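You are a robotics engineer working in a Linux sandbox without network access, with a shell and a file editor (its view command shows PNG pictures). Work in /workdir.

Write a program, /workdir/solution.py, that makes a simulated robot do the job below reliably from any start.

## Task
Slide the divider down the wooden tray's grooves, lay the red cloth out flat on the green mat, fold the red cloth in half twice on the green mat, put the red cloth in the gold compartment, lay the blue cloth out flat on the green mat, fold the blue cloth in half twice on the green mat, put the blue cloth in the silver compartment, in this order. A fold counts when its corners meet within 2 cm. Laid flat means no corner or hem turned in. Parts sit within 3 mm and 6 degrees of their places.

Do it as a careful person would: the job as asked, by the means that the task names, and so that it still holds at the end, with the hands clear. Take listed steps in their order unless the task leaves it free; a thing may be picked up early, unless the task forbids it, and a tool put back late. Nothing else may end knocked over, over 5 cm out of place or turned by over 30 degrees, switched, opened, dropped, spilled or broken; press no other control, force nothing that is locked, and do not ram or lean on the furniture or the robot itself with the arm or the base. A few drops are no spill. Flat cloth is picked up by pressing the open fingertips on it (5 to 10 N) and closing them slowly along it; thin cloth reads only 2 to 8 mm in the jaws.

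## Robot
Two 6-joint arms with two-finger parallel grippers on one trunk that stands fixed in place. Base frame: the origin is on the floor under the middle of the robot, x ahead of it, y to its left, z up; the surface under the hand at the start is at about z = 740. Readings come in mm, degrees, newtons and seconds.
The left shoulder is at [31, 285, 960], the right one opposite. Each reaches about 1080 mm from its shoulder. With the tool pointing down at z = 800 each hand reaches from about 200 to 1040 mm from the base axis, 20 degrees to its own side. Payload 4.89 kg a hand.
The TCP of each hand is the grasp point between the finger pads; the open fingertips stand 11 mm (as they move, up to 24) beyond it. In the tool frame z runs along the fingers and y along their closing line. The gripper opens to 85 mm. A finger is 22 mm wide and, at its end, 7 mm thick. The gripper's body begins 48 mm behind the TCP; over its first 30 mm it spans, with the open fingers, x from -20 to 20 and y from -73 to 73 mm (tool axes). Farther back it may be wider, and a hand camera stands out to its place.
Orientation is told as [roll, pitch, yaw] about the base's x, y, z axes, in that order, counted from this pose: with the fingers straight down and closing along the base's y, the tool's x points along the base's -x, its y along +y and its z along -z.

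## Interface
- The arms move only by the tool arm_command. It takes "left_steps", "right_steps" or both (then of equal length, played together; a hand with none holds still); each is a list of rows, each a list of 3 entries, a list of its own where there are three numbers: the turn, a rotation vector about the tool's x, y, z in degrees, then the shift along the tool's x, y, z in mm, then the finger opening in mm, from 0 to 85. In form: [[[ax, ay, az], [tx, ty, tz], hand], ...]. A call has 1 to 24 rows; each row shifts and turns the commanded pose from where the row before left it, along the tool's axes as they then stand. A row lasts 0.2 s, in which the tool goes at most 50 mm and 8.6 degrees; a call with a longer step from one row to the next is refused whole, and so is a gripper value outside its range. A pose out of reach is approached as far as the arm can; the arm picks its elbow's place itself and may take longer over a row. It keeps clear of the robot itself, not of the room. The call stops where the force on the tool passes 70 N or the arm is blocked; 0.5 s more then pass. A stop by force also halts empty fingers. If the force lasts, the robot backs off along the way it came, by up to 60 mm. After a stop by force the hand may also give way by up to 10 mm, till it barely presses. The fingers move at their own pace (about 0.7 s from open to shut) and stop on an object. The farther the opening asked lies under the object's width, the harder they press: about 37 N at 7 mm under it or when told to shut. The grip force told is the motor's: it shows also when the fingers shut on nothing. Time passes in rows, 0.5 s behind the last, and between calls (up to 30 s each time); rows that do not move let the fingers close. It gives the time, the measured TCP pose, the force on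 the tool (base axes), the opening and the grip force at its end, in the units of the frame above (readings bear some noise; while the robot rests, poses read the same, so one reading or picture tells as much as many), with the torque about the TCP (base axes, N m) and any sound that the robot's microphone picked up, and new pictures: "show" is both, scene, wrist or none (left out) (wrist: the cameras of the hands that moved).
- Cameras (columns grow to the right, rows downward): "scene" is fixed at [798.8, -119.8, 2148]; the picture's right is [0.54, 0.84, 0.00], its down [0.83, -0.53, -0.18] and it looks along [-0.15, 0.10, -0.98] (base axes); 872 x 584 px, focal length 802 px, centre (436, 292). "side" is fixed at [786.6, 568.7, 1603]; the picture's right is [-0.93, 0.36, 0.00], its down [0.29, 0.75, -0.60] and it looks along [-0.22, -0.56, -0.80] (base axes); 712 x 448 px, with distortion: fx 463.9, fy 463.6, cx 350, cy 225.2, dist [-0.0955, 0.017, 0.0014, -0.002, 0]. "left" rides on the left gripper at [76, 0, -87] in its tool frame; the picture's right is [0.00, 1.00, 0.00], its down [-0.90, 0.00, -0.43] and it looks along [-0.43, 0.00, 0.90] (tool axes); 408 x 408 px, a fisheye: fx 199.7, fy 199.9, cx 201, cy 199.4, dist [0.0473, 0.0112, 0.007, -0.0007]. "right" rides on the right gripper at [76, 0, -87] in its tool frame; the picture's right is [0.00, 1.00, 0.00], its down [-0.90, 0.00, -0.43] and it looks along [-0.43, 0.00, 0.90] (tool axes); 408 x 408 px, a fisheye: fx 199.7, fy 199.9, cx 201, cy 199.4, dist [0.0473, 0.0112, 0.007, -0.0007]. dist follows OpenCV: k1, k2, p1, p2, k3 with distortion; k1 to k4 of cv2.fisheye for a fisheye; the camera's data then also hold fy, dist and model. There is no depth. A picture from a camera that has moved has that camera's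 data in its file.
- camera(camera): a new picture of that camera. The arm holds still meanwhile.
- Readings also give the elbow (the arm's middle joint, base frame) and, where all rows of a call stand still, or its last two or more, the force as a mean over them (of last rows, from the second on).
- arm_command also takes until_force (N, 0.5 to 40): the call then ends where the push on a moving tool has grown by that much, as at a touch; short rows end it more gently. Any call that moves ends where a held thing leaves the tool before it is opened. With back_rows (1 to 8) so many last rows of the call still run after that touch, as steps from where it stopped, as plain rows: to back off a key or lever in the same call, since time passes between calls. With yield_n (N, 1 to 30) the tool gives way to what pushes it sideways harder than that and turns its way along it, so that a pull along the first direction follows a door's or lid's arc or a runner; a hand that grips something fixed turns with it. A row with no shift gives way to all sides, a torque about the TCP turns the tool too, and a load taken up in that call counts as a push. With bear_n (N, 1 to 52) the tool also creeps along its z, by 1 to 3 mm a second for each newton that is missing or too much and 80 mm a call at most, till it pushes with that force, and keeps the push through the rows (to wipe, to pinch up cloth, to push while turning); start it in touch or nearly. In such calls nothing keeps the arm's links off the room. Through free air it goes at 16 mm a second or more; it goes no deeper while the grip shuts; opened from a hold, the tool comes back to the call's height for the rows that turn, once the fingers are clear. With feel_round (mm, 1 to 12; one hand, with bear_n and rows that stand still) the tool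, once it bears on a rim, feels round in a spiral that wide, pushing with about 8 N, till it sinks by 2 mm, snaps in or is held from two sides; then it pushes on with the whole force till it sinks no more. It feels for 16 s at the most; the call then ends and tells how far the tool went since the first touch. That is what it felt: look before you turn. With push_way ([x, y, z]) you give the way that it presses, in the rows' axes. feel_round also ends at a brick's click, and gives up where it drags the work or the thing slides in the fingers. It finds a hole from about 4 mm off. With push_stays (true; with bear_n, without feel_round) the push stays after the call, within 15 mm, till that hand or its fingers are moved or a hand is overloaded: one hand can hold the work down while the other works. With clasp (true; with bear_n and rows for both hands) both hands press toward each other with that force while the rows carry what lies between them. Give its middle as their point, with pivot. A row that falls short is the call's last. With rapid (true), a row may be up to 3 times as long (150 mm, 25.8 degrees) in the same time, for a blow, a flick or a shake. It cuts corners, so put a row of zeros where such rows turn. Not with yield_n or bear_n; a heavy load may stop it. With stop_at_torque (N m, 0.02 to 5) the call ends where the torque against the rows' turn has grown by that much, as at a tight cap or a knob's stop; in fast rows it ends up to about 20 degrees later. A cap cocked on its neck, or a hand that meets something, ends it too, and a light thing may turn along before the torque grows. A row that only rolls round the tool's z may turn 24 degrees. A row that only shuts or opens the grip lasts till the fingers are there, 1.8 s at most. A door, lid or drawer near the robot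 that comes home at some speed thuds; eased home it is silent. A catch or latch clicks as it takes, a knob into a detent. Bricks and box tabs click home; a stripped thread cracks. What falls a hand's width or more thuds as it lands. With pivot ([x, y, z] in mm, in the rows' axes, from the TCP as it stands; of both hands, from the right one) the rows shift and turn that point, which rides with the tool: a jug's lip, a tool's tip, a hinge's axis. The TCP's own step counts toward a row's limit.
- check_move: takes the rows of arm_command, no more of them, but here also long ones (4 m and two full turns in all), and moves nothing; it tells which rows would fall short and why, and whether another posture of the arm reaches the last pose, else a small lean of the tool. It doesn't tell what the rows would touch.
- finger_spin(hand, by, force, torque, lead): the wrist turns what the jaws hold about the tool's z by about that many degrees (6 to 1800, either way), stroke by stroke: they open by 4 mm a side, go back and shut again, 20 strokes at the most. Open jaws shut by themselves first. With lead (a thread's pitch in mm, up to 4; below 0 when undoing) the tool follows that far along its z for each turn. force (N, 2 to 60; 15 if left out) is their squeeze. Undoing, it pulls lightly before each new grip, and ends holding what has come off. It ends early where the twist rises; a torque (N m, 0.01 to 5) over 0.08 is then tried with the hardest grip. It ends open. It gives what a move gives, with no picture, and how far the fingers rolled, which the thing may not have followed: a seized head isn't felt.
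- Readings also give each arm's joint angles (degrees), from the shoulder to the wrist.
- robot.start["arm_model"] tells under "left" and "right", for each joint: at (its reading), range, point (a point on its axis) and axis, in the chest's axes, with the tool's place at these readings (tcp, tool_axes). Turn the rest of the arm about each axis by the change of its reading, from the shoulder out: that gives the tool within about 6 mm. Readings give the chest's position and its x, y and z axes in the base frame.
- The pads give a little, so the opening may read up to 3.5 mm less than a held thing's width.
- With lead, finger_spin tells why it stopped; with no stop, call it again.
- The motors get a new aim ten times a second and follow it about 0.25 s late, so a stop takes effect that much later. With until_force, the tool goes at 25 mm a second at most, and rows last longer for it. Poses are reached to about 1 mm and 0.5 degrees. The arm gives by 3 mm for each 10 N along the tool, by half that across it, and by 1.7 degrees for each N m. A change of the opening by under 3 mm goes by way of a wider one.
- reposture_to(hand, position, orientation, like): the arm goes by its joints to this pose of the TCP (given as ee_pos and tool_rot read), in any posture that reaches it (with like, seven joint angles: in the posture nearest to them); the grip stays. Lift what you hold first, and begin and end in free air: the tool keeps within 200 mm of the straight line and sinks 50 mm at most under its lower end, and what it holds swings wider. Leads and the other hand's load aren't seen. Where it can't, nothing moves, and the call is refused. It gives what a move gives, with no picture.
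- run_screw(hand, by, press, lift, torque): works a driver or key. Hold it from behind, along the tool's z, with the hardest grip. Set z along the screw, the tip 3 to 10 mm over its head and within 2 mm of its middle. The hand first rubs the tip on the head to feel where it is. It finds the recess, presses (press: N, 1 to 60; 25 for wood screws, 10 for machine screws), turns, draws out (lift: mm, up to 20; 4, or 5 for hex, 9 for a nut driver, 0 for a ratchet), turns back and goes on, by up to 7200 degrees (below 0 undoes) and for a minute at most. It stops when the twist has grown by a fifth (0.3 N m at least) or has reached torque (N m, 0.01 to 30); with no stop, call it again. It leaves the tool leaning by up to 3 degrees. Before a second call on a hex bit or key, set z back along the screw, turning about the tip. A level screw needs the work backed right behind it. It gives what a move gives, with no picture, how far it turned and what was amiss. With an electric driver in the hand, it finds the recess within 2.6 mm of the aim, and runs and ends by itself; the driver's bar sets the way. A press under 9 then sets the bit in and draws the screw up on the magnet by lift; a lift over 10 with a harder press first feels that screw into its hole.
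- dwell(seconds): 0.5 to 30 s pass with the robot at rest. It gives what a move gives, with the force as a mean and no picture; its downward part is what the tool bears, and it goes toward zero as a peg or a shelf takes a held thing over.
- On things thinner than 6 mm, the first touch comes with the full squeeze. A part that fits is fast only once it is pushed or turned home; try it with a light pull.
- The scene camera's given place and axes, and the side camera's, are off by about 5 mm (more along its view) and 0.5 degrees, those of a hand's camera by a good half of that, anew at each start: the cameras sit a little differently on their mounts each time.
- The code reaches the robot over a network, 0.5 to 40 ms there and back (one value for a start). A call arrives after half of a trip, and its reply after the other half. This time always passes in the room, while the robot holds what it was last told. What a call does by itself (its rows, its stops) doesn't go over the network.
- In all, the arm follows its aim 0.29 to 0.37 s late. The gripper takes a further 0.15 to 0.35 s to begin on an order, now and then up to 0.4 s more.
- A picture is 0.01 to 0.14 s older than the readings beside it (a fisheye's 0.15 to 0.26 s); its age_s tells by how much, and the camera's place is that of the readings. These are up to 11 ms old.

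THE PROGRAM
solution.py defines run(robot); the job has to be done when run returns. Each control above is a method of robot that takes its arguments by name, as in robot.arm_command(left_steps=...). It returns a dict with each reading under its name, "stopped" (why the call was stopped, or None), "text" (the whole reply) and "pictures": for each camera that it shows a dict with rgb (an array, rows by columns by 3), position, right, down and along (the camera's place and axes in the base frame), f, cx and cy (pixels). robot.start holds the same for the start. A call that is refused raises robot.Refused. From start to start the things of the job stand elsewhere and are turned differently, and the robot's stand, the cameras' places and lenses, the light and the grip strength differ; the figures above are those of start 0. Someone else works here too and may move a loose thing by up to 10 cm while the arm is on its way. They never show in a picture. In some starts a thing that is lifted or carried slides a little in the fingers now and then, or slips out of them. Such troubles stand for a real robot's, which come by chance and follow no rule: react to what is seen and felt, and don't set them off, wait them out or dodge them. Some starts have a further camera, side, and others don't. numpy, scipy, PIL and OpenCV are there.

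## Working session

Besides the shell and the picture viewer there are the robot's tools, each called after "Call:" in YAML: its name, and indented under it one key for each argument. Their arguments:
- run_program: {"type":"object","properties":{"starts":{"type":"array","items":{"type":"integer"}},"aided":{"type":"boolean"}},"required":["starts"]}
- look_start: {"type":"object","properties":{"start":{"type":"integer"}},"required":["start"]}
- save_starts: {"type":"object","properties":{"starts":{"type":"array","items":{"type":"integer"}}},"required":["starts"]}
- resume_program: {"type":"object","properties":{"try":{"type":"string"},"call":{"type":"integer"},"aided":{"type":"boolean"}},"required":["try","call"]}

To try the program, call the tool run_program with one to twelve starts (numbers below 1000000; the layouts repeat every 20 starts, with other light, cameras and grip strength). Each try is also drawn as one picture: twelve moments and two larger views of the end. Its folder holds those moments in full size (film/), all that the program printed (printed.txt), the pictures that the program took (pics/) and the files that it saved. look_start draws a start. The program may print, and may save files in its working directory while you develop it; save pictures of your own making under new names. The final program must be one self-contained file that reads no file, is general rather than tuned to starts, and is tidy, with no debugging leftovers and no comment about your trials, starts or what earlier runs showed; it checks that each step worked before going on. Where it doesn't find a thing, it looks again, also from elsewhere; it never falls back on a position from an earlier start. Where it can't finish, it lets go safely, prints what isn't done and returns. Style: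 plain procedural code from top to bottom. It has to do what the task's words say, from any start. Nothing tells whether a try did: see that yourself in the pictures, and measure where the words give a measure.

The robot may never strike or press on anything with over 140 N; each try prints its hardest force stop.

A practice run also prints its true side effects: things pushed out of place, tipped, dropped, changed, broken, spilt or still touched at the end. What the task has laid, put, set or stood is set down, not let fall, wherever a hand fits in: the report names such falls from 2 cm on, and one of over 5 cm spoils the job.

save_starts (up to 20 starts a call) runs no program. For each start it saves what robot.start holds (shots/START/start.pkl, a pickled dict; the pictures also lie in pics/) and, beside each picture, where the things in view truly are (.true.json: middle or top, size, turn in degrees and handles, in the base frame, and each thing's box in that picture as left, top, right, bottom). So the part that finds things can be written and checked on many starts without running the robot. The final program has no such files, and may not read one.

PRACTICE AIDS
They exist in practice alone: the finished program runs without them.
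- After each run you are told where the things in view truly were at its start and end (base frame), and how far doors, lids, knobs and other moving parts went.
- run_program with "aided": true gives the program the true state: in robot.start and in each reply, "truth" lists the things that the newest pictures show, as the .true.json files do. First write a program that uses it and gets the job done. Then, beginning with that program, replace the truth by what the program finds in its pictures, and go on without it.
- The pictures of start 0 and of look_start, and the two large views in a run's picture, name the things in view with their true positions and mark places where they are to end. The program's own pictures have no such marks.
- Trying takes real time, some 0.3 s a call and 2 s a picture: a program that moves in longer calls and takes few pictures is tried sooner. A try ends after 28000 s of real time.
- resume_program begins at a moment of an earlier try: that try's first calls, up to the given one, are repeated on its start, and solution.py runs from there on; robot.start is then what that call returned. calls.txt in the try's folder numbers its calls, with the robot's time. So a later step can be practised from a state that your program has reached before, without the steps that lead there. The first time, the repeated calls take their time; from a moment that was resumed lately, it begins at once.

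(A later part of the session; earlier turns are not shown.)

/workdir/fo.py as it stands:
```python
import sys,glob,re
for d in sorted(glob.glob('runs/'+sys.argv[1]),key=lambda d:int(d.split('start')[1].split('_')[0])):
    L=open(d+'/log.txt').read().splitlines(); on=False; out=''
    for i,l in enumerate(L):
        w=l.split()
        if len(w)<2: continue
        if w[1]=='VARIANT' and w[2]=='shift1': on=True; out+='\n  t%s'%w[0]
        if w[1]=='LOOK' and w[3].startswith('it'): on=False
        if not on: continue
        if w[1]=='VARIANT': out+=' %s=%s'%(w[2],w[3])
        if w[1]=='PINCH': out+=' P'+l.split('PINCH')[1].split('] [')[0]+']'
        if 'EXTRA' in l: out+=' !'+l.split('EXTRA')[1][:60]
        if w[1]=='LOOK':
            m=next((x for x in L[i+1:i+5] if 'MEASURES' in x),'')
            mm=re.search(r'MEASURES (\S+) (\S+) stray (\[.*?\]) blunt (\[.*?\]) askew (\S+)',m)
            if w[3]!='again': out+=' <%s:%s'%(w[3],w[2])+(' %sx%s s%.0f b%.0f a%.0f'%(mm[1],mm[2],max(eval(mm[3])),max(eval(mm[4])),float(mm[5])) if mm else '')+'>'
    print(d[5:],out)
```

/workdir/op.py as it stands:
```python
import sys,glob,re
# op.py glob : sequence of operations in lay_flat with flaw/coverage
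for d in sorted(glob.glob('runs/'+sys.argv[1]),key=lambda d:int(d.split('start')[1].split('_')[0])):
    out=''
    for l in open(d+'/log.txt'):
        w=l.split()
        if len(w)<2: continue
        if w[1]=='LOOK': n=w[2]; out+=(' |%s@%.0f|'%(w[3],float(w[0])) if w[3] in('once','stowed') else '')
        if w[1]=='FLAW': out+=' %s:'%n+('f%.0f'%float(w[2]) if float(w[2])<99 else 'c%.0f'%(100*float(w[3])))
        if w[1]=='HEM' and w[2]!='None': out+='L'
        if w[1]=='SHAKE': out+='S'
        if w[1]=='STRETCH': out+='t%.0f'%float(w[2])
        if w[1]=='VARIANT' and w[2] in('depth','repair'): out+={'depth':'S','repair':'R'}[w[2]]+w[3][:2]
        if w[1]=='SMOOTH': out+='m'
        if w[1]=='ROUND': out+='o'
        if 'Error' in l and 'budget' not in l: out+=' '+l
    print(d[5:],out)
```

Call:
run_program:
  starts: [0,1,2,3,4,5,6,7,8,9,10,11]
  aided: true

```text
start 0: the program ran to its end; ended at 790 s after 383 calls; force stops 0; side effects: none; picture: runs/023_start0/film.png
truly, at the start (base frame, mm): dark divider middle [853.0, 51.0, 767.0], turned -119.0 degrees; red cloth middle [553.0, -291.0, 758.0]; green mat top [614.0, 15.0, 741.0], turned -90.0 degrees; gold compartment top [527.0, 330.0, 745.0], turned -90.0 degrees; blue cloth middle [728.0, -291.0, 757.0]; silver compartment top [701.0, 330.0, 745.0], turned -90.0 degrees; wooden cloth tray middle [614.0, 330.0, 760.0], turned -90.0 degrees; scrap tray middle [649.0, -510.0, 751.0], turned -90.0 degrees; knurled filter nut middle [639.0, -660.0, 847.0], turned -90.0 degrees; filter cover middle [639.0, -660.0, 802.0], turned -90.0 degrees; clogged cartridge middle [534.0, -560.0, 763.0], turned -90.0 degrees; purple case middle [589.0, 495.0, 753.0], turned -97.0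 degrees; white case middle [679.0, 490.0, 753.0], turned -85.0 degrees; filter leaflet middle [948.0, -660.0, 873.0], turned -90.0 degrees; slotted block middle [853.0, 51.0, 747.0], turned -119.0 degrees
truly, at the end (base frame, mm): dark divider middle [847.0, 53.0, 767.0], turned -123.0 degrees; red cloth middle [534.0, 332.0, 751.0]; green mat top [614.0, 15.0, 741.0], turned -90.0 degrees; gold compartment top [527.0, 330.0, 745.0], turned -90.0 degrees; blue cloth middle [728.0, -291.0, 757.0]; silver compartment top [701.0, 330.0, 745.0], turned -90.0 degrees; purple case middle [589.0, 495.0, 753.0], turned -97.0 degrees; clogged cartridge middle [534.0, -560.0, 763.0], turned -90.0 degrees; wooden cloth tray middle [614.0, 330.0, 760.0], turned -90.0 degrees; scrap tray middle [649.0, -510.0, 751.0], turned -90.0 degrees; white case middle [679.0, 490.0, 753.0], turned -85.0 degrees; mailer right front ear middle [506.0, 580.0, 741.0], turned to 0.0 degrees (shut 90.0, open 0.0); knurled filter nut middle [639.0, -660.0, 847.0], turned -90.0 degrees; mailer right side middle [582.0, 580.0, 741.0], turned to 0.0 degrees (shut 90.0, open 0.0); filter cover middle [639.0, -660.0, 802.0], turned -90.0 degrees; mailer right back ear middle [657.0, 580.0, 741.0], turned to 0.0 degrees (shut 90.0, open 0.0)
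truly, parts that move: mailer right front ear turns from 90 (shut) to 0 (open) degrees: 0 at the start, 0 to 0 on the way, 0 at the end; mailer right side turns from 90 (shut) to 0 (open) degrees: 0 at the start, 0 to 0 on the way, 0 at the end; mailer right back ear turns from 90 (shut) to 0 (open) degrees: 0 at the start, 0 to 0 on the way, 0 at the end; mailer right lid wing turns from 90 (shut) to 0 (open) degrees: 0 at the start, 0 to 0 on the way, 0 at the end; mailer front wall turns from 90 (shut) to 0 (open) degrees: -0 at the start, -0 to -0 on the way, -0 at the end; mailer wall top turns from 90 (shut) to 0 (open) degrees: -0 at the start, -0 to -0 on the way, -0 at the end; mailer inner wall turns from 90 (shut) to 0 (open) degrees: -0 at the start, -0 to -0 on the way, -0 at the end; mailer back wall turns from 90 (shut) to 0 (open) degrees: -0 at the start, -0 to -0 on the way, -0 at the end
Not done: folding the blue cloth and putting it in the silver compartment

start 1: the program ran to its end; ended at 723 s after 364 calls; force stops 0; side effects: none; picture: runs/023_start1/film.png
truly, at the start (base frame, mm): dark divider middle [840.0, 78.0, 767.0], turned -72.0 degrees; red cloth middle [553.0, -291.0, 758.0]; green mat top [614.0, 15.0, 741.0], turned -90.0 degrees; gold compartment top [527.0, 330.0, 745.0], turned -90.0 degrees; blue cloth middle [729.0, -291.0, 757.0]; silver compartment top [701.0, 330.0, 745.0], turned -90.0 degrees; scrap tray middle [649.0, -510.0, 751.0], turned -90.0 degrees; wooden cloth tray middle [614.0, 330.0, 760.0], turned -90.0 degrees; clogged cartridge middle [534.0, -560.0, 763.0], turned -90.0 degrees; knurled filter nut middle [639.0, -660.0, 847.0], turned -90.0 degrees; filter cover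 middle [639.0, -660.0, 802.0], turned -90.0 degrees; purple case middle [589.0, 495.0, 753.0], turned -97.0 degrees; slotted block middle [840.0, 78.0, 747.0], turned -72.0 degrees
truly, at the end (base frame, mm): dark divider middle [817.0, 78.0, 767.0], turned -98.0 degrees; red cloth middle [668.0, 13.0, 745.0]; green mat top [614.0, 15.0, 741.0], turned -90.0 degrees; gold compartment top [527.0, 330.0, 745.0], turned -90.0 degrees; blue cloth middle [729.0, -291.0, 757.0]; silver compartment top [701.0, 330.0, 745.0], turned -90.0 degrees; purple case middle [589.0, 495.0, 753.0], turned -97.0 degrees; clogged cartridge middle [534.0, -560.0, 763.0], turned -90.0 degrees; wooden cloth tray middle [614.0, 330.0, 760.0], turned -90.0 degrees; scrap tray middle [649.0, -510.0, 751.0], turned -90.0 degrees; white case middle [679.0, 490.0, 753.0], turned -85.0 degrees; mailer right front ear middle [506.0, 580.0, 741.0], turned to 0.0 degrees (shut 90.0, open 0.0); knurled filter nut middle [639.0, -660.0, 847.0], turned -90.0 degrees; mailer right side middle [582.0, 580.0, 741.0], turned to 0.0 degrees (shut 90.0, open 0.0); filter cover middle [639.0, -660.0, 802.0], turned -90.0 degrees; mailer right lid wing middle [730.0, 590.0, 741.0], turned to 0.0 degrees (shut 90.0, open 0.0)
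truly, parts that move: mailer right front ear turns from 90 (shut) to 0 (open) degrees: 0 at the start, 0 to 0 on the way, 0 at the end; mailer right side turns from 90 (shut) to 0 (open) degrees: 0 at the start, 0 to 0 on the way, 0 at the end; mailer right back ear turns from 90 (shut) to 0 (open) degrees: 0 at the start, 0 to 0 on the way, 0 at the end; mailer right lid wing turns from 90 (shut) to 0 (open) degrees: 0 at the start, 0 to 0 on the way, 0 at the end; mailer front wall turns from 90 (shut) to 0 (open) degrees: -0 at the start, -0 to -0 on the way, -0 at the end; mailer wall top turns from 90 (shut) to 0 (open) degrees: -0 at the start, -0 to -0 on the way, -0 at the end; mailer inner wall turns from 90 (shut) to 0 (open) degrees: -0 at the start, -0 to -0 on the way, -0 at the end
Not done: folding the red cloth and putting it in the gold compartment
Not done: folding the blue cloth and putting it in the silver compartment

start 2: the program ran to its end; ended at 713 s after 338 calls; force stops 0; side effects: none; picture: runs/023_start2/film.png
truly, at the start (base frame, mm): dark divider middle [830.0, 71.0, 767.0], turned -85.0 degrees; red cloth middle [553.0, -291.0, 758.0]; green mat top [614.0, 15.0, 741.0], turned -90.0 degrees; gold compartment top [527.0, 330.0, 745.0], turned -90.0 degrees; blue cloth middle [728.0, -291.0, 757.0]; silver compartment top [701.0, 330.0, 745.0], turned -90.0 degrees; wooden cloth tray middle [614.0, 330.0, 760.0], turned -90.0 degrees; scrap tray middle [649.0, -510.0, 751.0], turned -90.0 degrees; clogged cartridge middle [534.0, -560.0, 763.0], turned -90.0 degrees; knurled filter nut middle [639.0, -660.0, 847.0], turned -90.0 degrees; filter cover middle [639.0, -660.0, 802.0], turned -90.0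 degrees; purple case middle [589.0, 495.0, 753.0], turned -97.0 degrees
truly, at the end (base frame, mm): dark divider middle [823.0, 71.0, 767.0], turned -89.0 degrees; red cloth middle [533.0, 327.0, 750.0]; green mat top [614.0, 15.0, 741.0], turned -90.0 degrees; gold compartment top [527.0, 330.0, 745.0], turned -90.0 degrees; blue cloth middle [553.0, 24.0, 745.0]; silver compartment top [701.0, 330.0, 745.0], turned -90.0 degrees; purple case middle [589.0, 495.0, 753.0], turned -97.0 degrees; clogged cartridge middle [534.0, -560.0, 763.0], turned -90.0 degrees; wooden cloth tray middle [614.0, 330.0, 760.0], turned -90.0 degrees; scrap tray middle [649.0, -510.0, 751.0], turned -90.0 degrees; white case middle [679.0, 490.0, 753.0], turned -85.0 degrees; mailer right front ear middle [506.0, 580.0, 741.0], turned to 0.0 degrees (shut 90.0, open 0.0); knurled filter nut middle [639.0, -660.0, 847.0], turned -90.0 degrees; mailer right side middle [582.0, 580.0, 741.0], turned to 0.0 degrees (shut 90.0, open 0.0); filter cover middle [639.0, -660.0, 802.0], turned -90.0 degrees; mailer right back ear middle [657.0, 580.0, 741.0], turned to 0.0 degrees (shut 90.0, open 0.0)
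truly, parts that move: mailer right front ear turns from 90 (shut) to 0 (open) degrees: 0 at the start, 0 to 0 on the way, 0 at the end; mailer right side turns from 90 (shut) to 0 (open) degrees: 0 at the start, 0 to 0 on the way, 0 at the end; mailer right back ear turns from 90 (shut) to 0 (open) degrees: 0 at the start, 0 to 0 on the way, 0 at the end; mailer right lid wing turns from 90 (shut) to 0 (open) degrees: 0 at the start, 0 to 0 on the way, 0 at the end; mailer front wall turns from 90 (shut) to 0 (open) degrees: -0 at the start, -0 to -0 on the way, -0 at the end; mailer wall top turns from 90 (shut) to 0 (open) degrees: -0 at the start, -0 to -0 on the way, -0 at the end; mailer inner wall turns from 90 (shut) to 0 (open) degrees: -0 at the start, -0 to -0 on the way, -0 at the end; mailer back wall turns from 90 (shut) to 0 (open) degrees: -0 at the start, -0 to -0 on the way, -0 at the end
Not done: folding the blue cloth and putting it in the silver compartment

start 3: the program ran to its end; ended at 789 s after 398 calls; force stops 0; side effects: none; picture: runs/023_start3/film.png
truly, at the start (base frame, mm): dark divider middle [841.0, 115.0, 767.0], turned -69.0 degrees; red cloth middle [553.0, -291.0, 758.0]; green mat top [614.0, 15.0, 741.0], turned -90.0 degrees; gold compartment top [527.0, 330.0, 745.0], turned -90.0 degrees; blue cloth middle [729.0, -291.0, 757.0]; silver compartment top [701.0, 330.0, 745.0], turned -90.0 degrees; wooden cloth tray middle [614.0, 330.0, 760.0], turned -90.0 degrees; scrap tray middle [649.0, -510.0, 751.0], turned -90.0 degrees; slotted block middle [841.0, 115.0, 747.0], turned -69.0 degrees; white case middle [679.0, 490.0, 753.0], turned -85.0 degrees; clogged cartridge middle [534.0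, -560.0, 763.0], turned -90.0 degrees; purple case middle [589.0, 495.0, 753.0], turned -97.0 degrees; knurled filter nut middle [639.0, -660.0, 847.0], turned -90.0 degrees; filter cover middle [639.0, -660.0, 802.0], turned -90.0 degrees; mailer right back ear middle [657.0, 580.0, 741.0], turned to 0.0 degrees (shut 90.0, open 0.0); mailer right lid wing middle [730.0, 590.0, 741.0], turned to 0.0 degrees (shut 90.0, open 0.0)
truly, at the end (base frame, mm): dark divider middle [841.0, 115.0, 767.0], turned -69.0 degrees; red cloth middle [528.0, 332.0, 749.0]; green mat top [614.0, 15.0, 741.0], turned -90.0 degrees; gold compartment top [527.0, 330.0, 745.0], turned -90.0 degrees; blue cloth middle [616.0, 46.0, 751.0]; silver compartment top [701.0, 330.0, 745.0], turned -90.0 degrees; purple case middle [589.0, 495.0, 753.0], turned -97.0 degrees; clogged cartridge middle [534.0, -560.0, 763.0], turned -90.0 degrees; wooden cloth tray middle [614.0, 330.0, 760.0], turned -90.0 degrees; scrap tray middle [649.0, -510.0, 751.0], turned -90.0 degrees; mailer right front ear middle [506.0, 580.0, 741.0], turned to 0.0 degrees (shut 90.0, open 0.0); white case middle [679.0, 490.0, 753.0], turned -85.0 degrees; knurled filter nut middle [639.0, -660.0, 847.0], turned -90.0 degrees; mailer right side middle [582.0, 580.0, 741.0], turned to 0.0 degrees (shut 90.0, open 0.0); filter cover middle [639.0, -660.0, 802.0], turned -90.0 degrees; mailer right back ear middle [657.0, 580.0, 741.0], turned to 0.0 degrees (shut 90.0, open 0.0)
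truly, parts that move: mailer right back ear turns from 90 (shut) to 0 (open) degrees: 0 at the start, 0 to 0 on the way, 0 at the end; mailer right lid wing turns from 90 (shut) to 0 (open) degrees: 0 at the start, 0 to 0 on the way, 0 at the end; mailer right front ear turns from 90 (shut) to 0 (open) degrees: 0 at the start, 0 to 0 on the way, 0 at the end; mailer right side turns from 90 (shut) to 0 (open) degrees: 0 at the start, 0 to 0 on the way, 0 at the end; mailer front wall turns from 90 (shut) to 0 (open) degrees: -0 at the start, -0 to -0 on the way, -0 at the end; mailer wall top turns from 90 (shut) to 0 (open) degrees: -0 at the start, -0 to -0 on the way, -0 at the end; mailer inner wall turns from 90 (shut) to 0 (open) degrees: -0 at the start, -0 to -0 on the way, -0 at the end; mailer back wall turns from 90 (shut) to 0 (open) degrees: -0 at the start, -0 to -0 on the way, -0 at the end
Not done: folding the blue cloth and putting it in the silver compartment

start 4: the program ran to its end; ended at 728 s after 376 calls; force stops 0; side effects: none; picture: runs/023_start4/film.png
truly, at the start (base frame, mm): dark divider middle [835.0, 177.0, 767.0], turned -103.0 degrees; red cloth middle [553.0, -291.0, 758.0]; green mat top [614.0, 15.0, 741.0], turned -90.0 degrees; gold compartment top [527.0, 330.0, 745.0], turned -90.0 degrees; blue cloth middle [728.0, -291.0, 757.0]; silver compartment top [701.0, 330.0, 745.0], turned -90.0 degrees; wooden cloth tray middle [614.0, 330.0, 760.0], turned -90.0 degrees; scrap tray middle [649.0, -510.0, 751.0], turned -90.0 degrees; slotted block middle [835.0, 177.0, 747.0], turned -103.0 degrees; clogged cartridge middle [534.0, -560.0, 763.0], turned -90.0 degrees; knurled filter nut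 middle [639.0, -660.0, 847.0], turned -90.0 degrees; filter cover middle [639.0, -660.0, 802.0], turned -90.0 degrees; white case middle [679.0, 490.0, 753.0], turned -85.0 degrees; purple case middle [589.0, 495.0, 753.0], turned -97.0 degrees; mailer right back ear middle [657.0, 580.0, 741.0], turned to 0.0 degrees (shut 90.0, open 0.0); mailer right lid wing middle [730.0, 590.0, 741.0], turned to 0.0 degrees (shut 90.0, open 0.0)
truly, at the end (base frame, mm): dark divider middle [835.0, 177.0, 767.0], turned -103.0 degrees; red cloth middle [563.0, 18.0, 744.0]; green mat top [614.0, 15.0, 741.0], turned -90.0 degrees; gold compartment top [527.0, 330.0, 745.0], turned -90.0 degrees; blue cloth middle [728.0, -291.0, 757.0]; silver compartment top [701.0, 330.0, 745.0], turned -90.0 degrees; purple case middle [589.0, 495.0, 753.0], turned -97.0 degrees; clogged cartridge middle [534.0, -560.0, 763.0], turned -90.0 degrees; wooden cloth tray middle [614.0, 330.0, 760.0], turned -90.0 degrees; scrap tray middle [649.0, -510.0, 751.0], turned -90.0 degrees; white case middle [679.0, 490.0, 753.0], turned -85.0 degrees; mailer right front ear middle [506.0, 580.0, 741.0], turned to 0.0 degrees (shut 90.0, open 0.0); knurled filter nut middle [639.0, -660.0, 847.0], turned -90.0 degrees; mailer right side middle [582.0, 580.0, 741.0], turned to 0.0 degrees (shut 90.0, open 0.0); filter cover middle [639.0, -660.0, 802.0], turned -90.0 degrees; mailer right back ear middle [657.0, 580.0, 741.0], turned to 0.0 degrees (shut 90.0, open 0.0)
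truly, parts that move: mailer right back ear turns from 90 (shut) to 0 (open) degrees: 0 at the start, 0 to 0 on the way, 0 at the end; mailer right lid wing turns from 90 (shut) to 0 (open) degrees: 0 at the start, 0 to 0 on the way, 0 at the end; mailer right front ear turns from 90 (shut) to 0 (open) degrees: 0 at the start, 0 to 0 on the way, 0 at the end; mailer right side turns from 90 (shut) to 0 (open) degrees: 0 at the start, 0 to 0 on the way, 0 at the end; mailer front wall turns from 90 (shut) to 0 (open) degrees: -0 at the start, -0 to -0 on the way, -0 at the end; mailer wall top turns from 90 (shut) to 0 (open) degrees: -0 at the start, -0 to -0 on the way, -0 at the end; mailer inner wall turns from 90 (shut) to 0 (open) degrees: -0 at the start, -0 to -0 on the way, -0 at the end
Not done: folding the red cloth and putting it in the gold compartment
Not done: folding the blue cloth and putting it in the silver compartment

start 5: the program ran to its end; ended at 712 s after 360 calls; force stops 0; side effects: none; picture: runs/023_start5/film.png
truly, at the start (base frame, mm): dark divider middle [850.0, 134.0, 767.0], turned -117.0 degrees; red cloth middle [553.0, -291.0, 758.0]; green mat top [614.0, 15.0, 741.0], turned -90.0 degrees; gold compartment top [527.0, 330.0, 745.0], turned -90.0 degrees; blue cloth middle [728.0, -291.0, 757.0]; silver compartment top [701.0, 330.0, 745.0], turned -90.0 degrees; wooden cloth tray middle [614.0, 330.0, 760.0], turned -90.0 degrees; scrap tray middle [649.0, -510.0, 751.0], turned -90.0 degrees; clogged cartridge middle [534.0, -560.0, 763.0], turned -90.0 degrees; knurled filter nut middle [639.0, -660.0, 847.0], turned -90.0 degrees; filter cover middle [639.0, -660.0, 802.0], turned -90.0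 degrees; purple case middle [589.0, 495.0, 753.0], turned -97.0 degrees; white case middle [679.0, 490.0, 753.0], turned -85.0 degrees; slotted block middle [850.0, 134.0, 747.0], turned -117.0 degrees
truly, at the end (base frame, mm): dark divider middle [845.0, 135.0, 767.0], turned -120.0 degrees; red cloth middle [670.0, 4.0, 745.0]; green mat top [614.0, 15.0, 741.0], turned -90.0 degrees; gold compartment top [527.0, 330.0, 745.0], turned -90.0 degrees; blue cloth middle [728.0, -291.0, 757.0]; silver compartment top [701.0, 330.0, 745.0], turned -90.0 degrees; purple case middle [589.0, 495.0, 753.0], turned -97.0 degrees; clogged cartridge middle [534.0, -560.0, 763.0], turned -90.0 degrees; wooden cloth tray middle [614.0, 330.0, 760.0], turned -90.0 degrees; white case middle [679.0, 490.0, 753.0], turned -85.0 degrees; scrap tray middle [649.0, -510.0, 751.0], turned -90.0 degrees; mailer right front ear middle [506.0, 580.0, 741.0], turned to 0.0 degrees (shut 90.0, open 0.0); mailer right side middle [582.0, 580.0, 741.0], turned to 0.0 degrees (shut 90.0, open 0.0); knurled filter nut middle [639.0, -660.0, 847.0], turned -90.0 degrees; filter cover middle [639.0, -660.0, 802.0], turned -90.0 degrees; mailer right back ear middle [657.0, 580.0, 741.0], turned to 0.0 degrees (shut 90.0, open 0.0)
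truly, parts that move: mailer right front ear turns from 90 (shut) to 0 (open) degrees: 0 at the start, 0 to 0 on the way, 0 at the end; mailer right side turns from 90 (shut) to 0 (open) degrees: 0 at the start, 0 to 0 on the way, 0 at the end; mailer right back ear turns from 90 (shut) to 0 (open) degrees: 0 at the start, 0 to 0 on the way, 0 at the end; mailer right lid wing turns from 90 (shut) to 0 (open) degrees: 0 at the start, 0 to 0 on the way, 0 at the end; mailer front wall turns from 90 (shut) to 0 (open) degrees: -0 at the start, -0 to -0 on the way, -0 at the end; mailer wall top turns from 90 (shut) to 0 (open) degrees: -0 at the start, -0 to -0 on the way, -0 at the end; mailer inner wall turns from 90 (shut) to 0 (open) degrees: -0 at the start, -0 to -0 on the way, -0 at the end
Not done: folding the red cloth and putting it in the gold compartment
Not done: folding the blue cloth and putting it in the silver compartment

start 6: the program ran to its end; ended at 742 s after 367 calls; force stops 0; side effects: none; picture: runs/023_start6/film.png
truly, at the start (base frame, mm): dark divider middle [836.0, -5.0, 767.0], turned -74.0 degrees; red cloth middle [553.0, -291.0, 758.0]; green mat top [614.0, 15.0, 741.0], turned -90.0 degrees; gold compartment top [527.0, 330.0, 745.0], turned -90.0 degrees; blue cloth middle [729.0, -291.0, 757.0]; silver compartment top [701.0, 330.0, 745.0], turned -90.0 degrees; wooden cloth tray middle [614.0, 330.0, 760.0], turned -90.0 degrees; clogged cartridge middle [534.0, -560.0, 763.0], turned -90.0 degrees; scrap tray middle [649.0, -510.0, 751.0], turned -90.0 degrees; purple case middle [589.0, 495.0, 753.0], turned -97.0 degrees; knurled filter nut middle [639.0, -660.0, 847.0], turned -90.0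 degrees; slotted block middle [836.0, -5.0, 747.0], turned -74.0 degrees; white case middle [679.0, 490.0, 753.0], turned -85.0 degrees; filter cover middle [639.0, -660.0, 802.0], turned -90.0 degrees
truly, at the end (base frame, mm): dark divider middle [828.0, -7.0, 767.0], turned -66.0 degrees; red cloth middle [535.0, 331.0, 749.0]; green mat top [614.0, 15.0, 741.0], turned -90.0 degrees; gold compartment top [527.0, 330.0, 745.0], turned -90.0 degrees; blue cloth middle [622.0, -12.0, 750.0]; silver compartment top [701.0, 330.0, 745.0], turned -90.0 degrees; purple case middle [589.0, 495.0, 753.0], turned -97.0 degrees; clogged cartridge middle [534.0, -560.0, 763.0], turned -90.0 degrees; wooden cloth tray middle [614.0, 330.0, 760.0], turned -90.0 degrees; scrap tray middle [649.0, -510.0, 751.0], turned -90.0 degrees; white case middle [679.0, 490.0, 753.0], turned -85.0 degrees; mailer right front ear middle [506.0, 580.0, 741.0], turned to 0.0 degrees (shut 90.0, open 0.0); knurled filter nut middle [639.0, -660.0, 847.0], turned -90.0 degrees; mailer right side middle [582.0, 580.0, 741.0], turned to 0.0 degrees (shut 90.0, open 0.0); filter cover middle [639.0, -660.0, 802.0], turned -90.0 degrees; mailer right back ear middle [657.0, 580.0, 741.0], turned to 0.0 degrees (shut 90.0, open 0.0)
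truly, parts that move: mailer right front ear turns from 90 (shut) to 0 (open) degrees: 0 at the start, 0 to 0 on the way, 0 at the end; mailer right side turns from 90 (shut) to 0 (open) degrees: 0 at the start, 0 to 0 on the way, 0 at the end; mailer right back ear turns from 90 (shut) to 0 (open) degrees: 0 at the start, 0 to 0 on the way, 0 at the end; mailer right lid wing turns from 90 (shut) to 0 (open) degrees: 0 at the start, 0 to 0 on the way, 0 at the end; mailer front wall turns from 90 (shut) to 0 (open) degrees: -0 at the start, -0 to -0 on the way, -0 at the end; mailer wall top turns from 90 (shut) to 0 (open) degrees: -0 at the start, -0 to -0 on the way, -0 at the end; mailer inner wall turns from 90 (shut) to 0 (open) degrees: -0 at the start, -0 to -0 on the way, -0 at the end; mailer back wall turns from 90 (shut) to 0 (open) degrees: -0 at the start, -0 to -0 on the way, -0 at the end
Not done: folding the blue cloth and putting it in the silver compartment

start 7: the program ran to its end; ended at 577 s after 289 calls; force stops 0; side effects: none; picture: runs/023_start7/film.png
truly, at the start (base frame, mm): dark divider middle [860.0, 138.0, 767.0], turned -70.0 degrees; red cloth middle [553.0, -291.0, 758.0]; green mat top [614.0, 15.0, 741.0], turned -90.0 degrees; gold compartment top [527.0, 330.0, 745.0], turned -90.0 degrees; blue cloth middle [728.0, -291.0, 757.0]; silver compartment top [701.0, 330.0, 745.0], turned -90.0 degrees; mailer right front ear middle [506.0, 580.0, 741.0], turned to 0.0 degrees (shut 90.0, open 0.0); mailer inner wall middle [464.0, 695.0, 741.0], turned to -0.0 degrees (shut 90.0, open 0.0); mailer wall top middle [485.0, 695.0, 741.0], turned to -0.0 degrees (shut 90.0, open 0.0); mailer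 front wall middle [507.0, 695.0, 741.0], turned to -0.0 degrees (shut 90.0, open 0.0); mailer right side middle [582.0, 580.0, 741.0], turned to 0.0 degrees (shut 90.0, open 0.0); purple case middle [589.0, 495.0, 753.0], turned -97.0 degrees; mailer middle [582.0, 695.0, 741.0], turned -90.0 degrees; scrap tray middle [649.0, -510.0, 751.0], turned -90.0 degrees; mailer left front ear middle [506.0, 810.0, 741.0], turned to 0.0 degrees (shut 90.0, open 0.0); mailer right back ear middle [657.0, 580.0, 741.0], turned to 0.0 degrees (shut 90.0, open 0.0)
truly, at the end (base frame, mm): dark divider middle [860.0, 138.0, 767.0], turned -70.0 degrees; red cloth middle [535.0, 339.0, 749.0]; green mat top [614.0, 15.0, 741.0], turned -90.0 degrees; gold compartment top [527.0, 330.0, 745.0], turned -90.0 degrees; blue cloth middle [703.0, 328.0, 748.0]; silver compartment top [701.0, 330.0, 745.0], turned -90.0 degrees; purple case middle [589.0, 495.0, 753.0], turned -97.0 degrees; clogged cartridge middle [534.0, -560.0, 763.0], turned -90.0 degrees; wooden cloth tray middle [614.0, 330.0, 760.0], turned -90.0 degrees; scrap tray middle [649.0, -510.0, 751.0], turned -90.0 degrees; white case middle [679.0, 490.0, 753.0], turned -85.0 degrees; mailer right front ear middle [506.0, 580.0, 741.0], turned to 0.0 degrees (shut 90.0, open 0.0); knurled filter nut middle [639.0, -660.0, 847.0], turned -90.0 degrees; mailer right side middle [582.0, 580.0, 741.0], turned to 0.0 degrees (shut 90.0, open 0.0); filter cover middle [639.0, -660.0, 802.0], turned -90.0 degrees; mailer right back ear middle [657.0, 580.0, 741.0], turned to 0.0 degrees (shut 90.0, open 0.0)
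truly, parts that move: mailer right front ear turns from 90 (shut) to 0 (open) degrees: 0 at the start, 0 to 0 on the way, 0 at the end; mailer inner wall turns from 90 (shut) to 0 (open) degrees: -0 at the start, -0 to -0 on the way, -0 at the end; mailer wall top turns from 90 (shut) to 0 (open) degrees: -0 at the start, -0 to -0 on the way, -0 at the end; mailer front wall turns from 90 (shut) to 0 (open) degrees: -0 at the start, -0 to -0 on the way, -0 at the end; mailer right side turns from 90 (shut) to 0 (open) degrees: 0 at the start, 0 to 0 on the way, 0 at the end; mailer left front ear turns from 90 (shut) to 0 (open) degrees: 0 at the start, 0 to 0 on the way, 0 at the end; mailer right back ear turns from 90 (shut) to 0 (open) degrees: 0 at the start, 0 to 0 on the way, 0 at the end; mailer right lid wing turns from 90 (shut) to 0 (open) degrees: 0 at the start, 0 to 0 on the way, 0 at the end

start 8: the program ran to its end; ended at 625 s after 314 calls; force stops 0; side effects: none; picture: runs/023_start8/film.png
truly, at the start (base frame, mm): dark divider middle [862.0, 191.0, 767.0], turned -64.0 degrees; red cloth middle [553.0, -291.0, 758.0]; green mat top [614.0, 15.0, 741.0], turned -90.0 degrees; gold compartment top [527.0, 330.0, 745.0], turned -90.0 degrees; blue cloth middle [728.0, -291.0, 757.0]; silver compartment top [701.0, 330.0, 745.0], turned -90.0 degrees; wooden cloth tray middle [614.0, 330.0, 760.0], turned -90.0 degrees; purple case middle [589.0, 495.0, 753.0], turned -97.0 degrees; scrap tray middle [649.0, -510.0, 751.0], turned -90.0 degrees; white case middle [679.0, 490.0, 753.0], turned -85.0 degrees; clogged cartridge middle [534.0, -560.0, 763.0], turned -90.0 degrees
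truly, at the end (base frame, mm): dark divider middle [862.0, 191.0, 767.0], turned -64.0 degrees; red cloth middle [532.0, 331.0, 749.0]; green mat top [614.0, 15.0, 741.0], turned -90.0 degrees; gold compartment top [527.0, 330.0, 745.0], turned -90.0 degrees; blue cloth middle [700.0, 333.0, 752.0]; silver compartment top [701.0, 330.0, 745.0], turned -90.0 degrees; purple case middle [589.0, 495.0, 753.0], turned -97.0 degrees; clogged cartridge middle [534.0, -560.0, 763.0], turned -90.0 degrees; wooden cloth tray middle [614.0, 330.0, 760.0], turned -90.0 degrees; white case middle [679.0, 490.0, 753.0], turned -85.0 degrees; scrap tray middle [649.0, -510.0, 751.0], turned -90.0 degrees; mailer right front ear middle [506.0, 580.0, 741.0], turned to 0.0 degrees (shut 90.0, open 0.0); mailer right side middle [582.0, 580.0, 741.0], turned to 0.0 degrees (shut 90.0, open 0.0); knurled filter nut middle [639.0, -660.0, 847.0], turned -90.0 degrees; filter cover middle [639.0, -660.0, 802.0], turned -90.0 degrees; mailer right back ear middle [657.0, 580.0, 741.0], turned to 0.0 degrees (shut 90.0, open 0.0)
truly, parts that move: mailer right front ear turns from 90 (shut) to 0 (open) degrees: 0 at the start, 0 to 0 on the way, 0 at the end; mailer right side turns from 90 (shut) to 0 (open) degrees: 0 at the start, 0 to 0 on the way, 0 at the end; mailer right back ear turns from 90 (shut) to 0 (open) degrees: 0 at the start, 0 to 0 on the way, 0 at the end; mailer right lid wing turns from 90 (shut) to 0 (open) degrees: 0 at the start, 0 to 0 on the way, 0 at the end; mailer front wall turns from 90 (shut) to 0 (open) degrees: -0 at the start, -0 to -0 on the way, -0 at the end; mailer wall top turns from 90 (shut) to 0 (open) degrees: -0 at the start, -0 to -0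 on the way, -0 at the end; mailer inner wall turns from 90 (shut) to 0 (open) degrees: -0 at the start, -0 to -0 on the way, -0 at the end; mailer back wall turns from 90 (shut) to 0 (open) degrees: -0 at the start, -0 to -0 on the way, -0 at the end

start 9: the program ran to its end; ended at 708 s after 331 calls; force stops 0; side effects: none; picture: runs/023_start9/film.png
truly, at the start (base frame, mm): dark divider middle [843.0, 95.0, 767.0], turned -98.0 degrees; red cloth middle [553.0, -291.0, 758.0]; green mat top [614.0, 15.0, 741.0], turned -90.0 degrees; gold compartment top [527.0, 330.0, 745.0], turned -90.0 degrees; blue cloth middle [728.0, -291.0, 757.0]; silver compartment top [701.0, 330.0, 745.0], turned -90.0 degrees; scrap tray middle [649.0, -510.0, 751.0], turned -90.0 degrees; knurled filter nut middle [639.0, -660.0, 847.0], turned -90.0 degrees; clogged cartridge middle [534.0, -560.0, 763.0], turned -90.0 degrees; filter cover middle [639.0, -660.0, 802.0], turned -90.0 degrees; wooden cloth tray middle [614.0, 330.0, 760.0], turned -90.0 degrees; slotted block middle [843.0, 95.0, 747.0], turned -98.0 degrees; filter leaflet middle [948.0, -660.0, 873.0], turned -90.0 degrees
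truly, at the end (base frame, mm): dark divider middle [836.0, 96.0, 767.0], turned -103.0 degrees; red cloth middle [614.0, 18.0, 743.0]; green mat top [614.0, 15.0, 741.0], turned -90.0 degrees; gold compartment top [527.0, 330.0, 745.0], turned -90.0 degrees; blue cloth middle [728.0, -291.0, 757.0]; silver compartment top [701.0, 330.0, 745.0], turned -90.0 degrees; purple case middle [589.0, 495.0, 753.0], turned -97.0 degrees; clogged cartridge middle [534.0, -560.0, 763.0], turned -90.0 degrees; wooden cloth tray middle [614.0, 330.0, 760.0], turned -90.0 degrees; scrap tray middle [649.0, -510.0, 751.0], turned -90.0 degrees; white case middle [679.0, 490.0, 753.0], turned -85.0 degrees; mailer right front ear middle [506.0, 580.0, 741.0], turned to 0.0 degrees (shut 90.0, open 0.0); knurled filter nut middle [639.0, -660.0, 847.0], turned -90.0 degrees; mailer right side middle [582.0, 580.0, 741.0], turned to 0.0 degrees (shut 90.0, open 0.0); filter cover middle [639.0, -660.0, 802.0], turned -90.0 degrees; mailer right back ear middle [657.0, 580.0, 741.0], turned to 0.0 degrees (shut 90.0, open 0.0)
truly, parts that move: mailer right front ear turns from 90 (shut) to 0 (open) degrees: 0 at the start, 0 to 0 on the way, 0 at the end; mailer right side turns from 90 (shut) to 0 (open) degrees: 0 at the start, 0 to 0 on the way, 0 at the end; mailer right back ear turns from 90 (shut) to 0 (open) degrees: 0 at the start, 0 to 0 on the way, 0 at the end; mailer right lid wing turns from 90 (shut) to 0 (open) degrees: 0 at the start, 0 to 0 on the way, 0 at the end; mailer front wall turns from 90 (shut) to 0 (open) degrees: -0 at the start, -0 to -0 on the way, -0 at the end; mailer wall top turns from 90 (shut) to 0 (open) degrees: -0 at the start, -0 to -0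 on the way, -0 at the end; mailer inner wall turns from 90 (shut) to 0 (open) degrees: -0 at the start, -0 to -0 on the way, -0 at the end
Not done: folding the red cloth and putting it in the gold compartment
Not done: folding the blue cloth and putting it in the silver compartment

start 10: the program ran to its end; ended at 705 s after 350 calls; force stops 0; side effects: none; picture: runs/023_start10/film.png
truly, at the start (base frame, mm): dark divider middle [855.0, 76.0, 767.0], turned -104.0 degrees; red cloth middle [553.0, -291.0, 758.0]; green mat top [614.0, 15.0, 741.0], turned -90.0 degrees; gold compartment top [527.0, 330.0, 745.0], turned -90.0 degrees; blue cloth middle [729.0, -291.0, 757.0]; silver compartment top [701.0, 330.0, 745.0], turned -90.0 degrees; clogged cartridge middle [534.0, -560.0, 763.0], turned -90.0 degrees; scrap tray middle [649.0, -510.0, 751.0], turned -90.0 degrees; wooden cloth tray middle [614.0, 330.0, 760.0], turned -90.0 degrees; knurled filter nut middle [639.0, -660.0, 847.0], turned -90.0 degrees; filter cover middle [639.0, -660.0, 802.0], turned -90.0 degrees; purple case middle [589.0, 495.0, 753.0], turned -97.0 degrees; white case middle [679.0, 490.0, 753.0], turned -85.0 degrees
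truly, at the end (base frame, mm): dark divider middle [851.0, 77.0, 767.0], turned -105.0 degrees; red cloth middle [531.0, 329.0, 750.0]; green mat top [614.0, 15.0, 741.0], turned -90.0 degrees; gold compartment top [527.0, 330.0, 745.0], turned -90.0 degrees; blue cloth middle [669.0, 18.0, 745.0]; silver compartment top [701.0, 330.0, 745.0], turned -90.0 degrees; purple case middle [589.0, 495.0, 753.0], turned -97.0 degrees; clogged cartridge middle [534.0, -560.0, 763.0], turned -90.0 degrees; wooden cloth tray middle [614.0, 330.0, 760.0], turned -90.0 degrees; scrap tray middle [649.0, -510.0, 751.0], turned -90.0 degrees; white case middle [679.0, 490.0, 753.0], turned -85.0 degrees; mailer right front ear middle [506.0, 580.0, 741.0], turned to 0.0 degrees (shut 90.0, open 0.0); knurled filter nut middle [639.0, -660.0, 847.0], turned -90.0 degrees; mailer right side middle [582.0, 580.0, 741.0], turned to 0.0 degrees (shut 90.0, open 0.0); filter cover middle [639.0, -660.0, 802.0], turned -90.0 degrees; mailer right back ear middle [657.0, 580.0, 741.0], turned to 0.0 degrees (shut 90.0, open 0.0)
truly, parts that move: mailer right front ear turns from 90 (shut) to 0 (open) degrees: 0 at the start, 0 to 0 on the way, 0 at the end; mailer right side turns from 90 (shut) to 0 (open) degrees: 0 at the start, 0 to 0 on the way, 0 at the end; mailer right back ear turns from 90 (shut) to 0 (open) degrees: 0 at the start, 0 to 0 on the way, 0 at the end; mailer right lid wing turns from 90 (shut) to 0 (open) degrees: 0 at the start, 0 to 0 on the way, 0 at the end; mailer front wall turns from 90 (shut) to 0 (open) degrees: -0 at the start, -0 to -0 on the way, -0 at the end; mailer wall top turns from 90 (shut) to 0 (open) degrees: -0 at the start, -0 to -0 on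 the way, -0 at the end; mailer inner wall turns from 90 (shut) to 0 (open) degrees: -0 at the start, -0 to -0 on the way, -0 at the end; mailer back wall turns from 90 (shut) to 0 (open) degrees: -0 at the start, -0 to -0 on the way, -0 at the end
Not done: folding the blue cloth and putting it in the silver compartment

start 11: the program ran to its end; ended at 709 s after 353 calls; force stops 0; side effects: none; picture: runs/023_start11/film.png
truly, at the start (base frame, mm): dark divider middle [827.0, 27.0, 767.0], turned -85.0 degrees; red cloth middle [553.0, -291.0, 758.0]; green mat top [614.0, 15.0, 741.0], turned -90.0 degrees; gold compartment top [527.0, 330.0, 745.0], turned -90.0 degrees; blue cloth middle [728.0, -291.0, 757.0]; silver compartment top [701.0, 330.0, 745.0], turned -90.0 degrees; scrap tray middle [649.0, -510.0, 751.0], turned -90.0 degrees; wooden cloth tray middle [614.0, 330.0, 760.0], turned -90.0 degrees; clogged cartridge middle [534.0, -560.0, 763.0], turned -90.0 degrees; knurled filter nut middle [639.0, -660.0, 847.0], turned -90.0 degrees
truly, at the end (base frame, mm): dark divider middle [827.0, 27.0, 767.0], turned -85.0 degrees; red cloth middle [613.0, 18.0, 744.0]; green mat top [614.0, 15.0, 741.0], turned -90.0 degrees; gold compartment top [527.0, 330.0, 745.0], turned -90.0 degrees; blue cloth middle [728.0, -291.0, 757.0]; silver compartment top [701.0, 330.0, 745.0], turned -90.0 degrees; purple case middle [589.0, 495.0, 753.0], turned -97.0 degrees; clogged cartridge middle [534.0, -560.0, 763.0], turned -90.0 degrees; wooden cloth tray middle [614.0, 330.0, 760.0], turned -90.0 degrees; scrap tray middle [649.0, -510.0, 751.0], turned -90.0 degrees; white case middle [679.0, 490.0, 753.0], turned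 -85.0 degrees; mailer right front ear middle [506.0, 580.0, 741.0], turned to 0.0 degrees (shut 90.0, open 0.0); knurled filter nut middle [639.0, -660.0, 847.0], turned -90.0 degrees; mailer right side middle [582.0, 580.0, 741.0], turned to 0.0 degrees (shut 90.0, open 0.0); filter cover middle [639.0, -660.0, 802.0], turned -90.0 degrees; mailer right back ear middle [657.0, 580.0, 741.0], turned to 0.0 degrees (shut 90.0, open 0.0)
truly, parts that move: mailer right front ear turns from 90 (shut) to 0 (open) degrees: 0 at the start, 0 to 0 on the way, 0 at the end; mailer right side turns from 90 (shut) to 0 (open) degrees: 0 at the start, 0 to 0 on the way, 0 at the end; mailer right back ear turns from 90 (shut) to 0 (open) degrees: 0 at the start, 0 to 0 on the way, 0 at the end; mailer right lid wing turns from 90 (shut) to 0 (open) degrees: 0 at the start, 0 to 0 on the way, 0 at the end; mailer front wall turns from 90 (shut) to 0 (open) degrees: -0 at the start, -0 to -0 on the way, -0 at the end; mailer wall top turns from 90 (shut) to 0 (open) degrees: -0 at the start, -0 to -0 on the way, -0 at the end; mailer inner wall turns from 90 (shut) to 0 (open) degrees: -0 at the start, -0 to -0 on the way, -0 at the end
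Not done: folding the red cloth and putting it in the gold compartment
Not done: folding the blue cloth and putting it in the silver compartment
```

```bash
cd /workdir; python3 op.py '023_*'; python3 fo.py '023_*' | cut -c1-260 | grep -v "^023.*[0-9] $" 
```

```text
023_start0  2:c20S 3:c42L 4:c86m 5:f8t7 6:f8t5 7:f6 |once@159|S 11:c30S 12:c30S 13:c30S 14:c37L 15:c44L 16:c44L 17:c65Lo 18:c66L 19:c88m 20:f15t7 21:f14t4 22:f14L 23:f24m 24:f14t5 25:f13Lo 26:f14L 27:f26m 28:f13L 29:c85m 30:f12L 31:f43m 32:f3 |once@716| |stowed@779|
023_start1  2:c20S 3:c41L 4:c64L 5:f10m 6:f4 |once@177|S 10:c41L 11:c86m 12:f37t25 13:f35t9 14:f37L 15:c88m 16:f31t10 17:f28Lo 18:f44L 19:c87m 20:f27t8 21:f26Lo 22:f26t13 23:f28t6 24:f30L 25:f40t19 26:f29t6 27:f29L 28:c84m 29:f27t4 30:f29t6 31:f27L 32:f50t19 33:f32Lo 34:f34t27 35:f30L
023_start2  2:c20S 3:c39L 4:c51L 5:c87m 6:f7 |once@178| |stowed@245| 12:c23S 13:c50L 14:c55L 15:c33S 16:c34S 17:c35S 18:c32L 19:c50L 20:c66L 21:c88m 22:f17Lo 23:f18t12 24:f18L 25:f22m 26:f17Lo 27:f18t11 28:f17L
023_start3  2:c20S 3:c62L 4:f28m 5:f8 |once@130| |stowed@210| 11:c24S 12:c32S 13:c32L 14:c67L 15:f50m 16:f48t32 17:f44t6 18:f47Lo 19:f44t5 20:f46L 21:c84m 22:f49t28 23:f45L 24:f10m 25:f8t5 26:f6 |once@547|S 30:c43L 31:c60L 32:f18m 33:f11Lo 34:f9t6 35:f9 |once@730|S
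023_start4  2:c20S 3:c38S 4:c38L 5:c69m 6:c76t35 7:c79t35 8:c80t42 9:c83t30 10:f18t18 11:f17t15 12:f15t6 13:f15t6 14:f14L 15:c84m 16:f16t16 17:f14Lo 18:f19t7 19:f11L 20:f24m 21:f7t5 22:f6 |once@431|S 26:c23S 27:c44L 28:c52L 29:c73m 30:c82t35 31:f20t16 32:f21t8 33:f19t5 34:f18t6 35:f19Lo 36:c84t42 37:f21t5 38:f19L
023_start5  2:c19S 3:c50L 4:f21m 5:f7 |once@144|S 9:c41L 10:c70m 11:c71t32 12:c74t37 13:f28t15 14:f31t17 15:f23t6 16:f26L 17:f22m 18:f25t6 19:f24t6 20:f26t8 21:f27t5 22:f26L 23:c87m 24:f29Lo 25:f29t10 26:f28L 27:f16m 28:f13t13 29:f21t5 30:f21L 31:c84m 32:f17t6 33:f16L 34:f23m 35:f16t7 36:f16L
023_start6  2:c20S 3:c59L 4:c77m 5:c84t66 6:c84t19 7:c82t5 8:c83t5 9:c84Lo 10:c83t14 11:c85L 12:f8m 13:f7 |once@263| |stowed@338| 19:c24S 20:c57L 21:c68L 22:c86m 23:f23t17 24:f20t7 25:f22Lo 26:f22t8 27:f25L 28:c87m 29:f8t8 30:f8t5 31:f4 |once@635|S 35:c37L
023_start7  2:c20S 3:c52L 4:c67L 5:c87m 6:f8 |once@166| |stowed@233| 12:c24S 13:c52L 14:c53L 15:f15m 16:f11Lo 17:f11t8 18:f11L 19:f10m 20:f10L 21:f27m 22:f10t6 23:f11 |once@506| |stowed@566|
023_start8  2:c20S 3:c58L 4:c79m 5:c85t64 6:c85t21 7:c84Lo 8:c83t9 9:c85L 10:f17m 11:f6 |once@231| |stowed@294| 17:c24S 18:c58Lo 19:c53L 20:c74m 21:c80t46 22:c81t33 23:c79t38 24:c87L 25:f22m 26:f8t6 27:f6 |once@535| |stowed@614|
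023_start9  2:c19S 3:c40L 4:c58Lo 5:c59L 6:c85m 7:f12L 8:f42m 9:f9t7 10:f6 |once@258|S 14:c33L 15:c58L 16:c50S 17:c32S 18:c39S 19:c47L 20:c64L 21:c79m 22:f11t8 23:f11t8 24:f10t6 25:f11Lo 26:f15t15 27:f11L 28:f12m 29:f13Lo 30:f12t5
023_start10  2:c19S 3:c66Lo 4:c68L 5:f34m 6:f15t15 7:f8t6 8:f8 |once@175| 10:f24m 11:f7 |once@252| |stowed@321| 17:c24S 18:c42L 19:c40L 20:c65L 21:c78m 22:c84t33 23:f30t13 24:f30t6 25:f32L 26:f13m 27:f12Lo 28:f14t7 29:f15L 30:f21m 31:f13L 32:c86m 33:f15L
023_start11  2:c20S 3:c54L 4:c62L 5:f17m 6:f15t10 7:f17t8 8:f15t5 9:f15Lo 10:f27t27 11:f13L 12:c84m 13:f13t13 14:f10t5 15:f9 |once@311| 17:f25m 18:f14t14 19:f10t5 20:f10t6 21:f11L 22:c88m 23:f18t18 24:f11L 25:f33m 26:f17t17 27:f13t7 28:f14Lo 29:f22L 30:c86m 31:f18t14 32:f15L 33:c87m 34:f17t17 35:f14t4 36:f14Lo
  t128.3 shift1=3 P [1.7, 2.2] <once:8 125.9x255.3 s3 b5 a2> drag=70 P [2.0, 1.9] <after:9 130.8x136.6 s19 b14 a16> P [2.2]
  t683.2 shift1=3 P [1.8, 2.0] <once:33 125.4x255.1 s2 b4 a1> drag=70 P [2.8, 2.0] <after:34 127.9x130.5 s2 b4 a8> opening3=34 P [2.9, 2.3] <stowed:36 125.0x128.8 s5 b6 a5>
  t146.7 shift1=3 P [1.9, 1.8] <once:7 124.1x255.2 s4 b5 a0> drag=70 P [2.0, 2.2] <after:8 136.4x144.7 s23 b19 a30> P [1.2]
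  t143.8 shift1=3 P [2.2, 1.9] <once:7 124.1x257.9 s8 b9 a4> drag=70 P [3.0, 4.0] <after:8 128.3x130.6 s4 b7 a8> opening3=34 P [2.7, 3.8] <stowed:10 124.5x129.7 s5 b5 a9>
  t106.8 shift1=3 P [1.7, 2.1] <once:6 127.7x258.9 s8 b10 a1> drag=70 P [2.6, 2.1] <after:7 127.6x137.8 s6 b9 a2> opening3=34 P [2.2, 2.9] <stowed:9 129.3x133.5 s7 b8 a3>
  t520.9 shift1=3 P [1.6, 1.8] <once:27 127.0x258.3 s3 b6 a2> drag=70 P [1.8, 7.9] <after:28 139.0x147.0 s22 b25 a37> P [1.7]
  t699.4 shift1=3 P [1.8, 1.7] <once:36 127.3x258.8 s3 b5 a3> drag=70 P [2.0, 1.9] <after:37 136.6x137.1 s13 b14 a17> P [1.1]
  t405.7 shift1=3 P [2.1, 2.1] <once:23 125.0x256.4 s2 b5 a1> drag=70 P [2.2, 2.5] <after:24 131.1x132.3 s10 b11 a15> P [3.2]
  t113.7 shift1=3 P [1.9, 2.0] <once:6 126.8x256.8 s11 b12 a3> drag=45 P [8.6, 1.8] <after:7 134.3x134.7 s14 b22 a8> P [1.9]
  t232.1 shift1=3 P [1.7, 1.6] <once:14 123.2x257.1 s3 b4 a2> drag=45 P [3.0, 1.9] <after:15 127.8x132.9 s3 b6 a2> opening3=34 P [3.5, 2.1] <stowed:17 125.6x136.6 s10 b9 a2>
  t602.9 shift1=3 P [1.3, 1.4] <once:32 126.5x257.9 s3 b3 a6> drag=45 P [1.8, 2.1] <after:33 134.8x138.1 s19 b15 a20> P [2.0]
  t141.0 shift1=3 P [2.0, 2.2] <once:7 123.9x254.5 s2 b4 a4> drag=70 P [2.3, 2.2] <after:8 126.4x128.9 s3 b5 a1> opening3=34 P [4.1, 2.2] <stowed:10 126.5x129.7 s10 b12 a2>
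  t475.0 shift1=3 P [2.2, 1.9] <once:24 129.0x257.4 s3 b4 a2> drag=70 P [2.8, 2.0] <after:25 130.5x132.4 s4 b4 a2> opening3=34 P [2.9, 5.7] <stowed:27 126.2x127.9 s7 b7 a6>
  t199.5 shift1=3 P [2.1, 1.9] <once:12 127.4x255.0 s6 b9 a5> drag=70 P [2.9, 2.3] <after:13 125.1x133.7 s3 b6 a3> opening3=34 P [2.8, 3.2] <stowed:15 123.4x133.6 s8 b9 a9>
  t508.8 shift1=3 P [1.7, 1.9] <once:28 128.2x255.8 s4 b7 a4> drag=45 P [2.8, 2.3] <after:29 131.6x135.1 s6 b8 a0> opening3=34 P [3.6, 2.6] <stowed:31 122.6x128.8 s5 b6 a0>
  t229.0 shift1=3 P [2.3, 1.9] <once:11 123.4x255.1 s3 b4 a3> drag=45 P [1.8, 1.6] <after:12 147.7x165.1 s16 b34 a96> P [0.1]
  t150.9 shift1=3 P [1.9, 1.7] <once:9 125.1x259.4 s7 b8 a4> P [1.9, 1.6]
  t220.4 shift1=3 P [2.0, 1.9] <once:12 121.1x258.4 s6 b7 a5> drag=45 P [2.3, 1.4] <after:13 124.6x133.4 s6 b9 a11> opening3=34 P [2.5, 6.3] <stowed:15 123.8x128.1 s9 b11 a12>
  t285.0 shift1=3 P [1.8, 1.7] <once:16 127.1x260.0 s8 b11 a9> P [1.3, 0.0] P [2.0]
```

```bash
cd /workdir; python3 pv.py 210 8 95 'after' '023_*'
```

```text
(no output)
```

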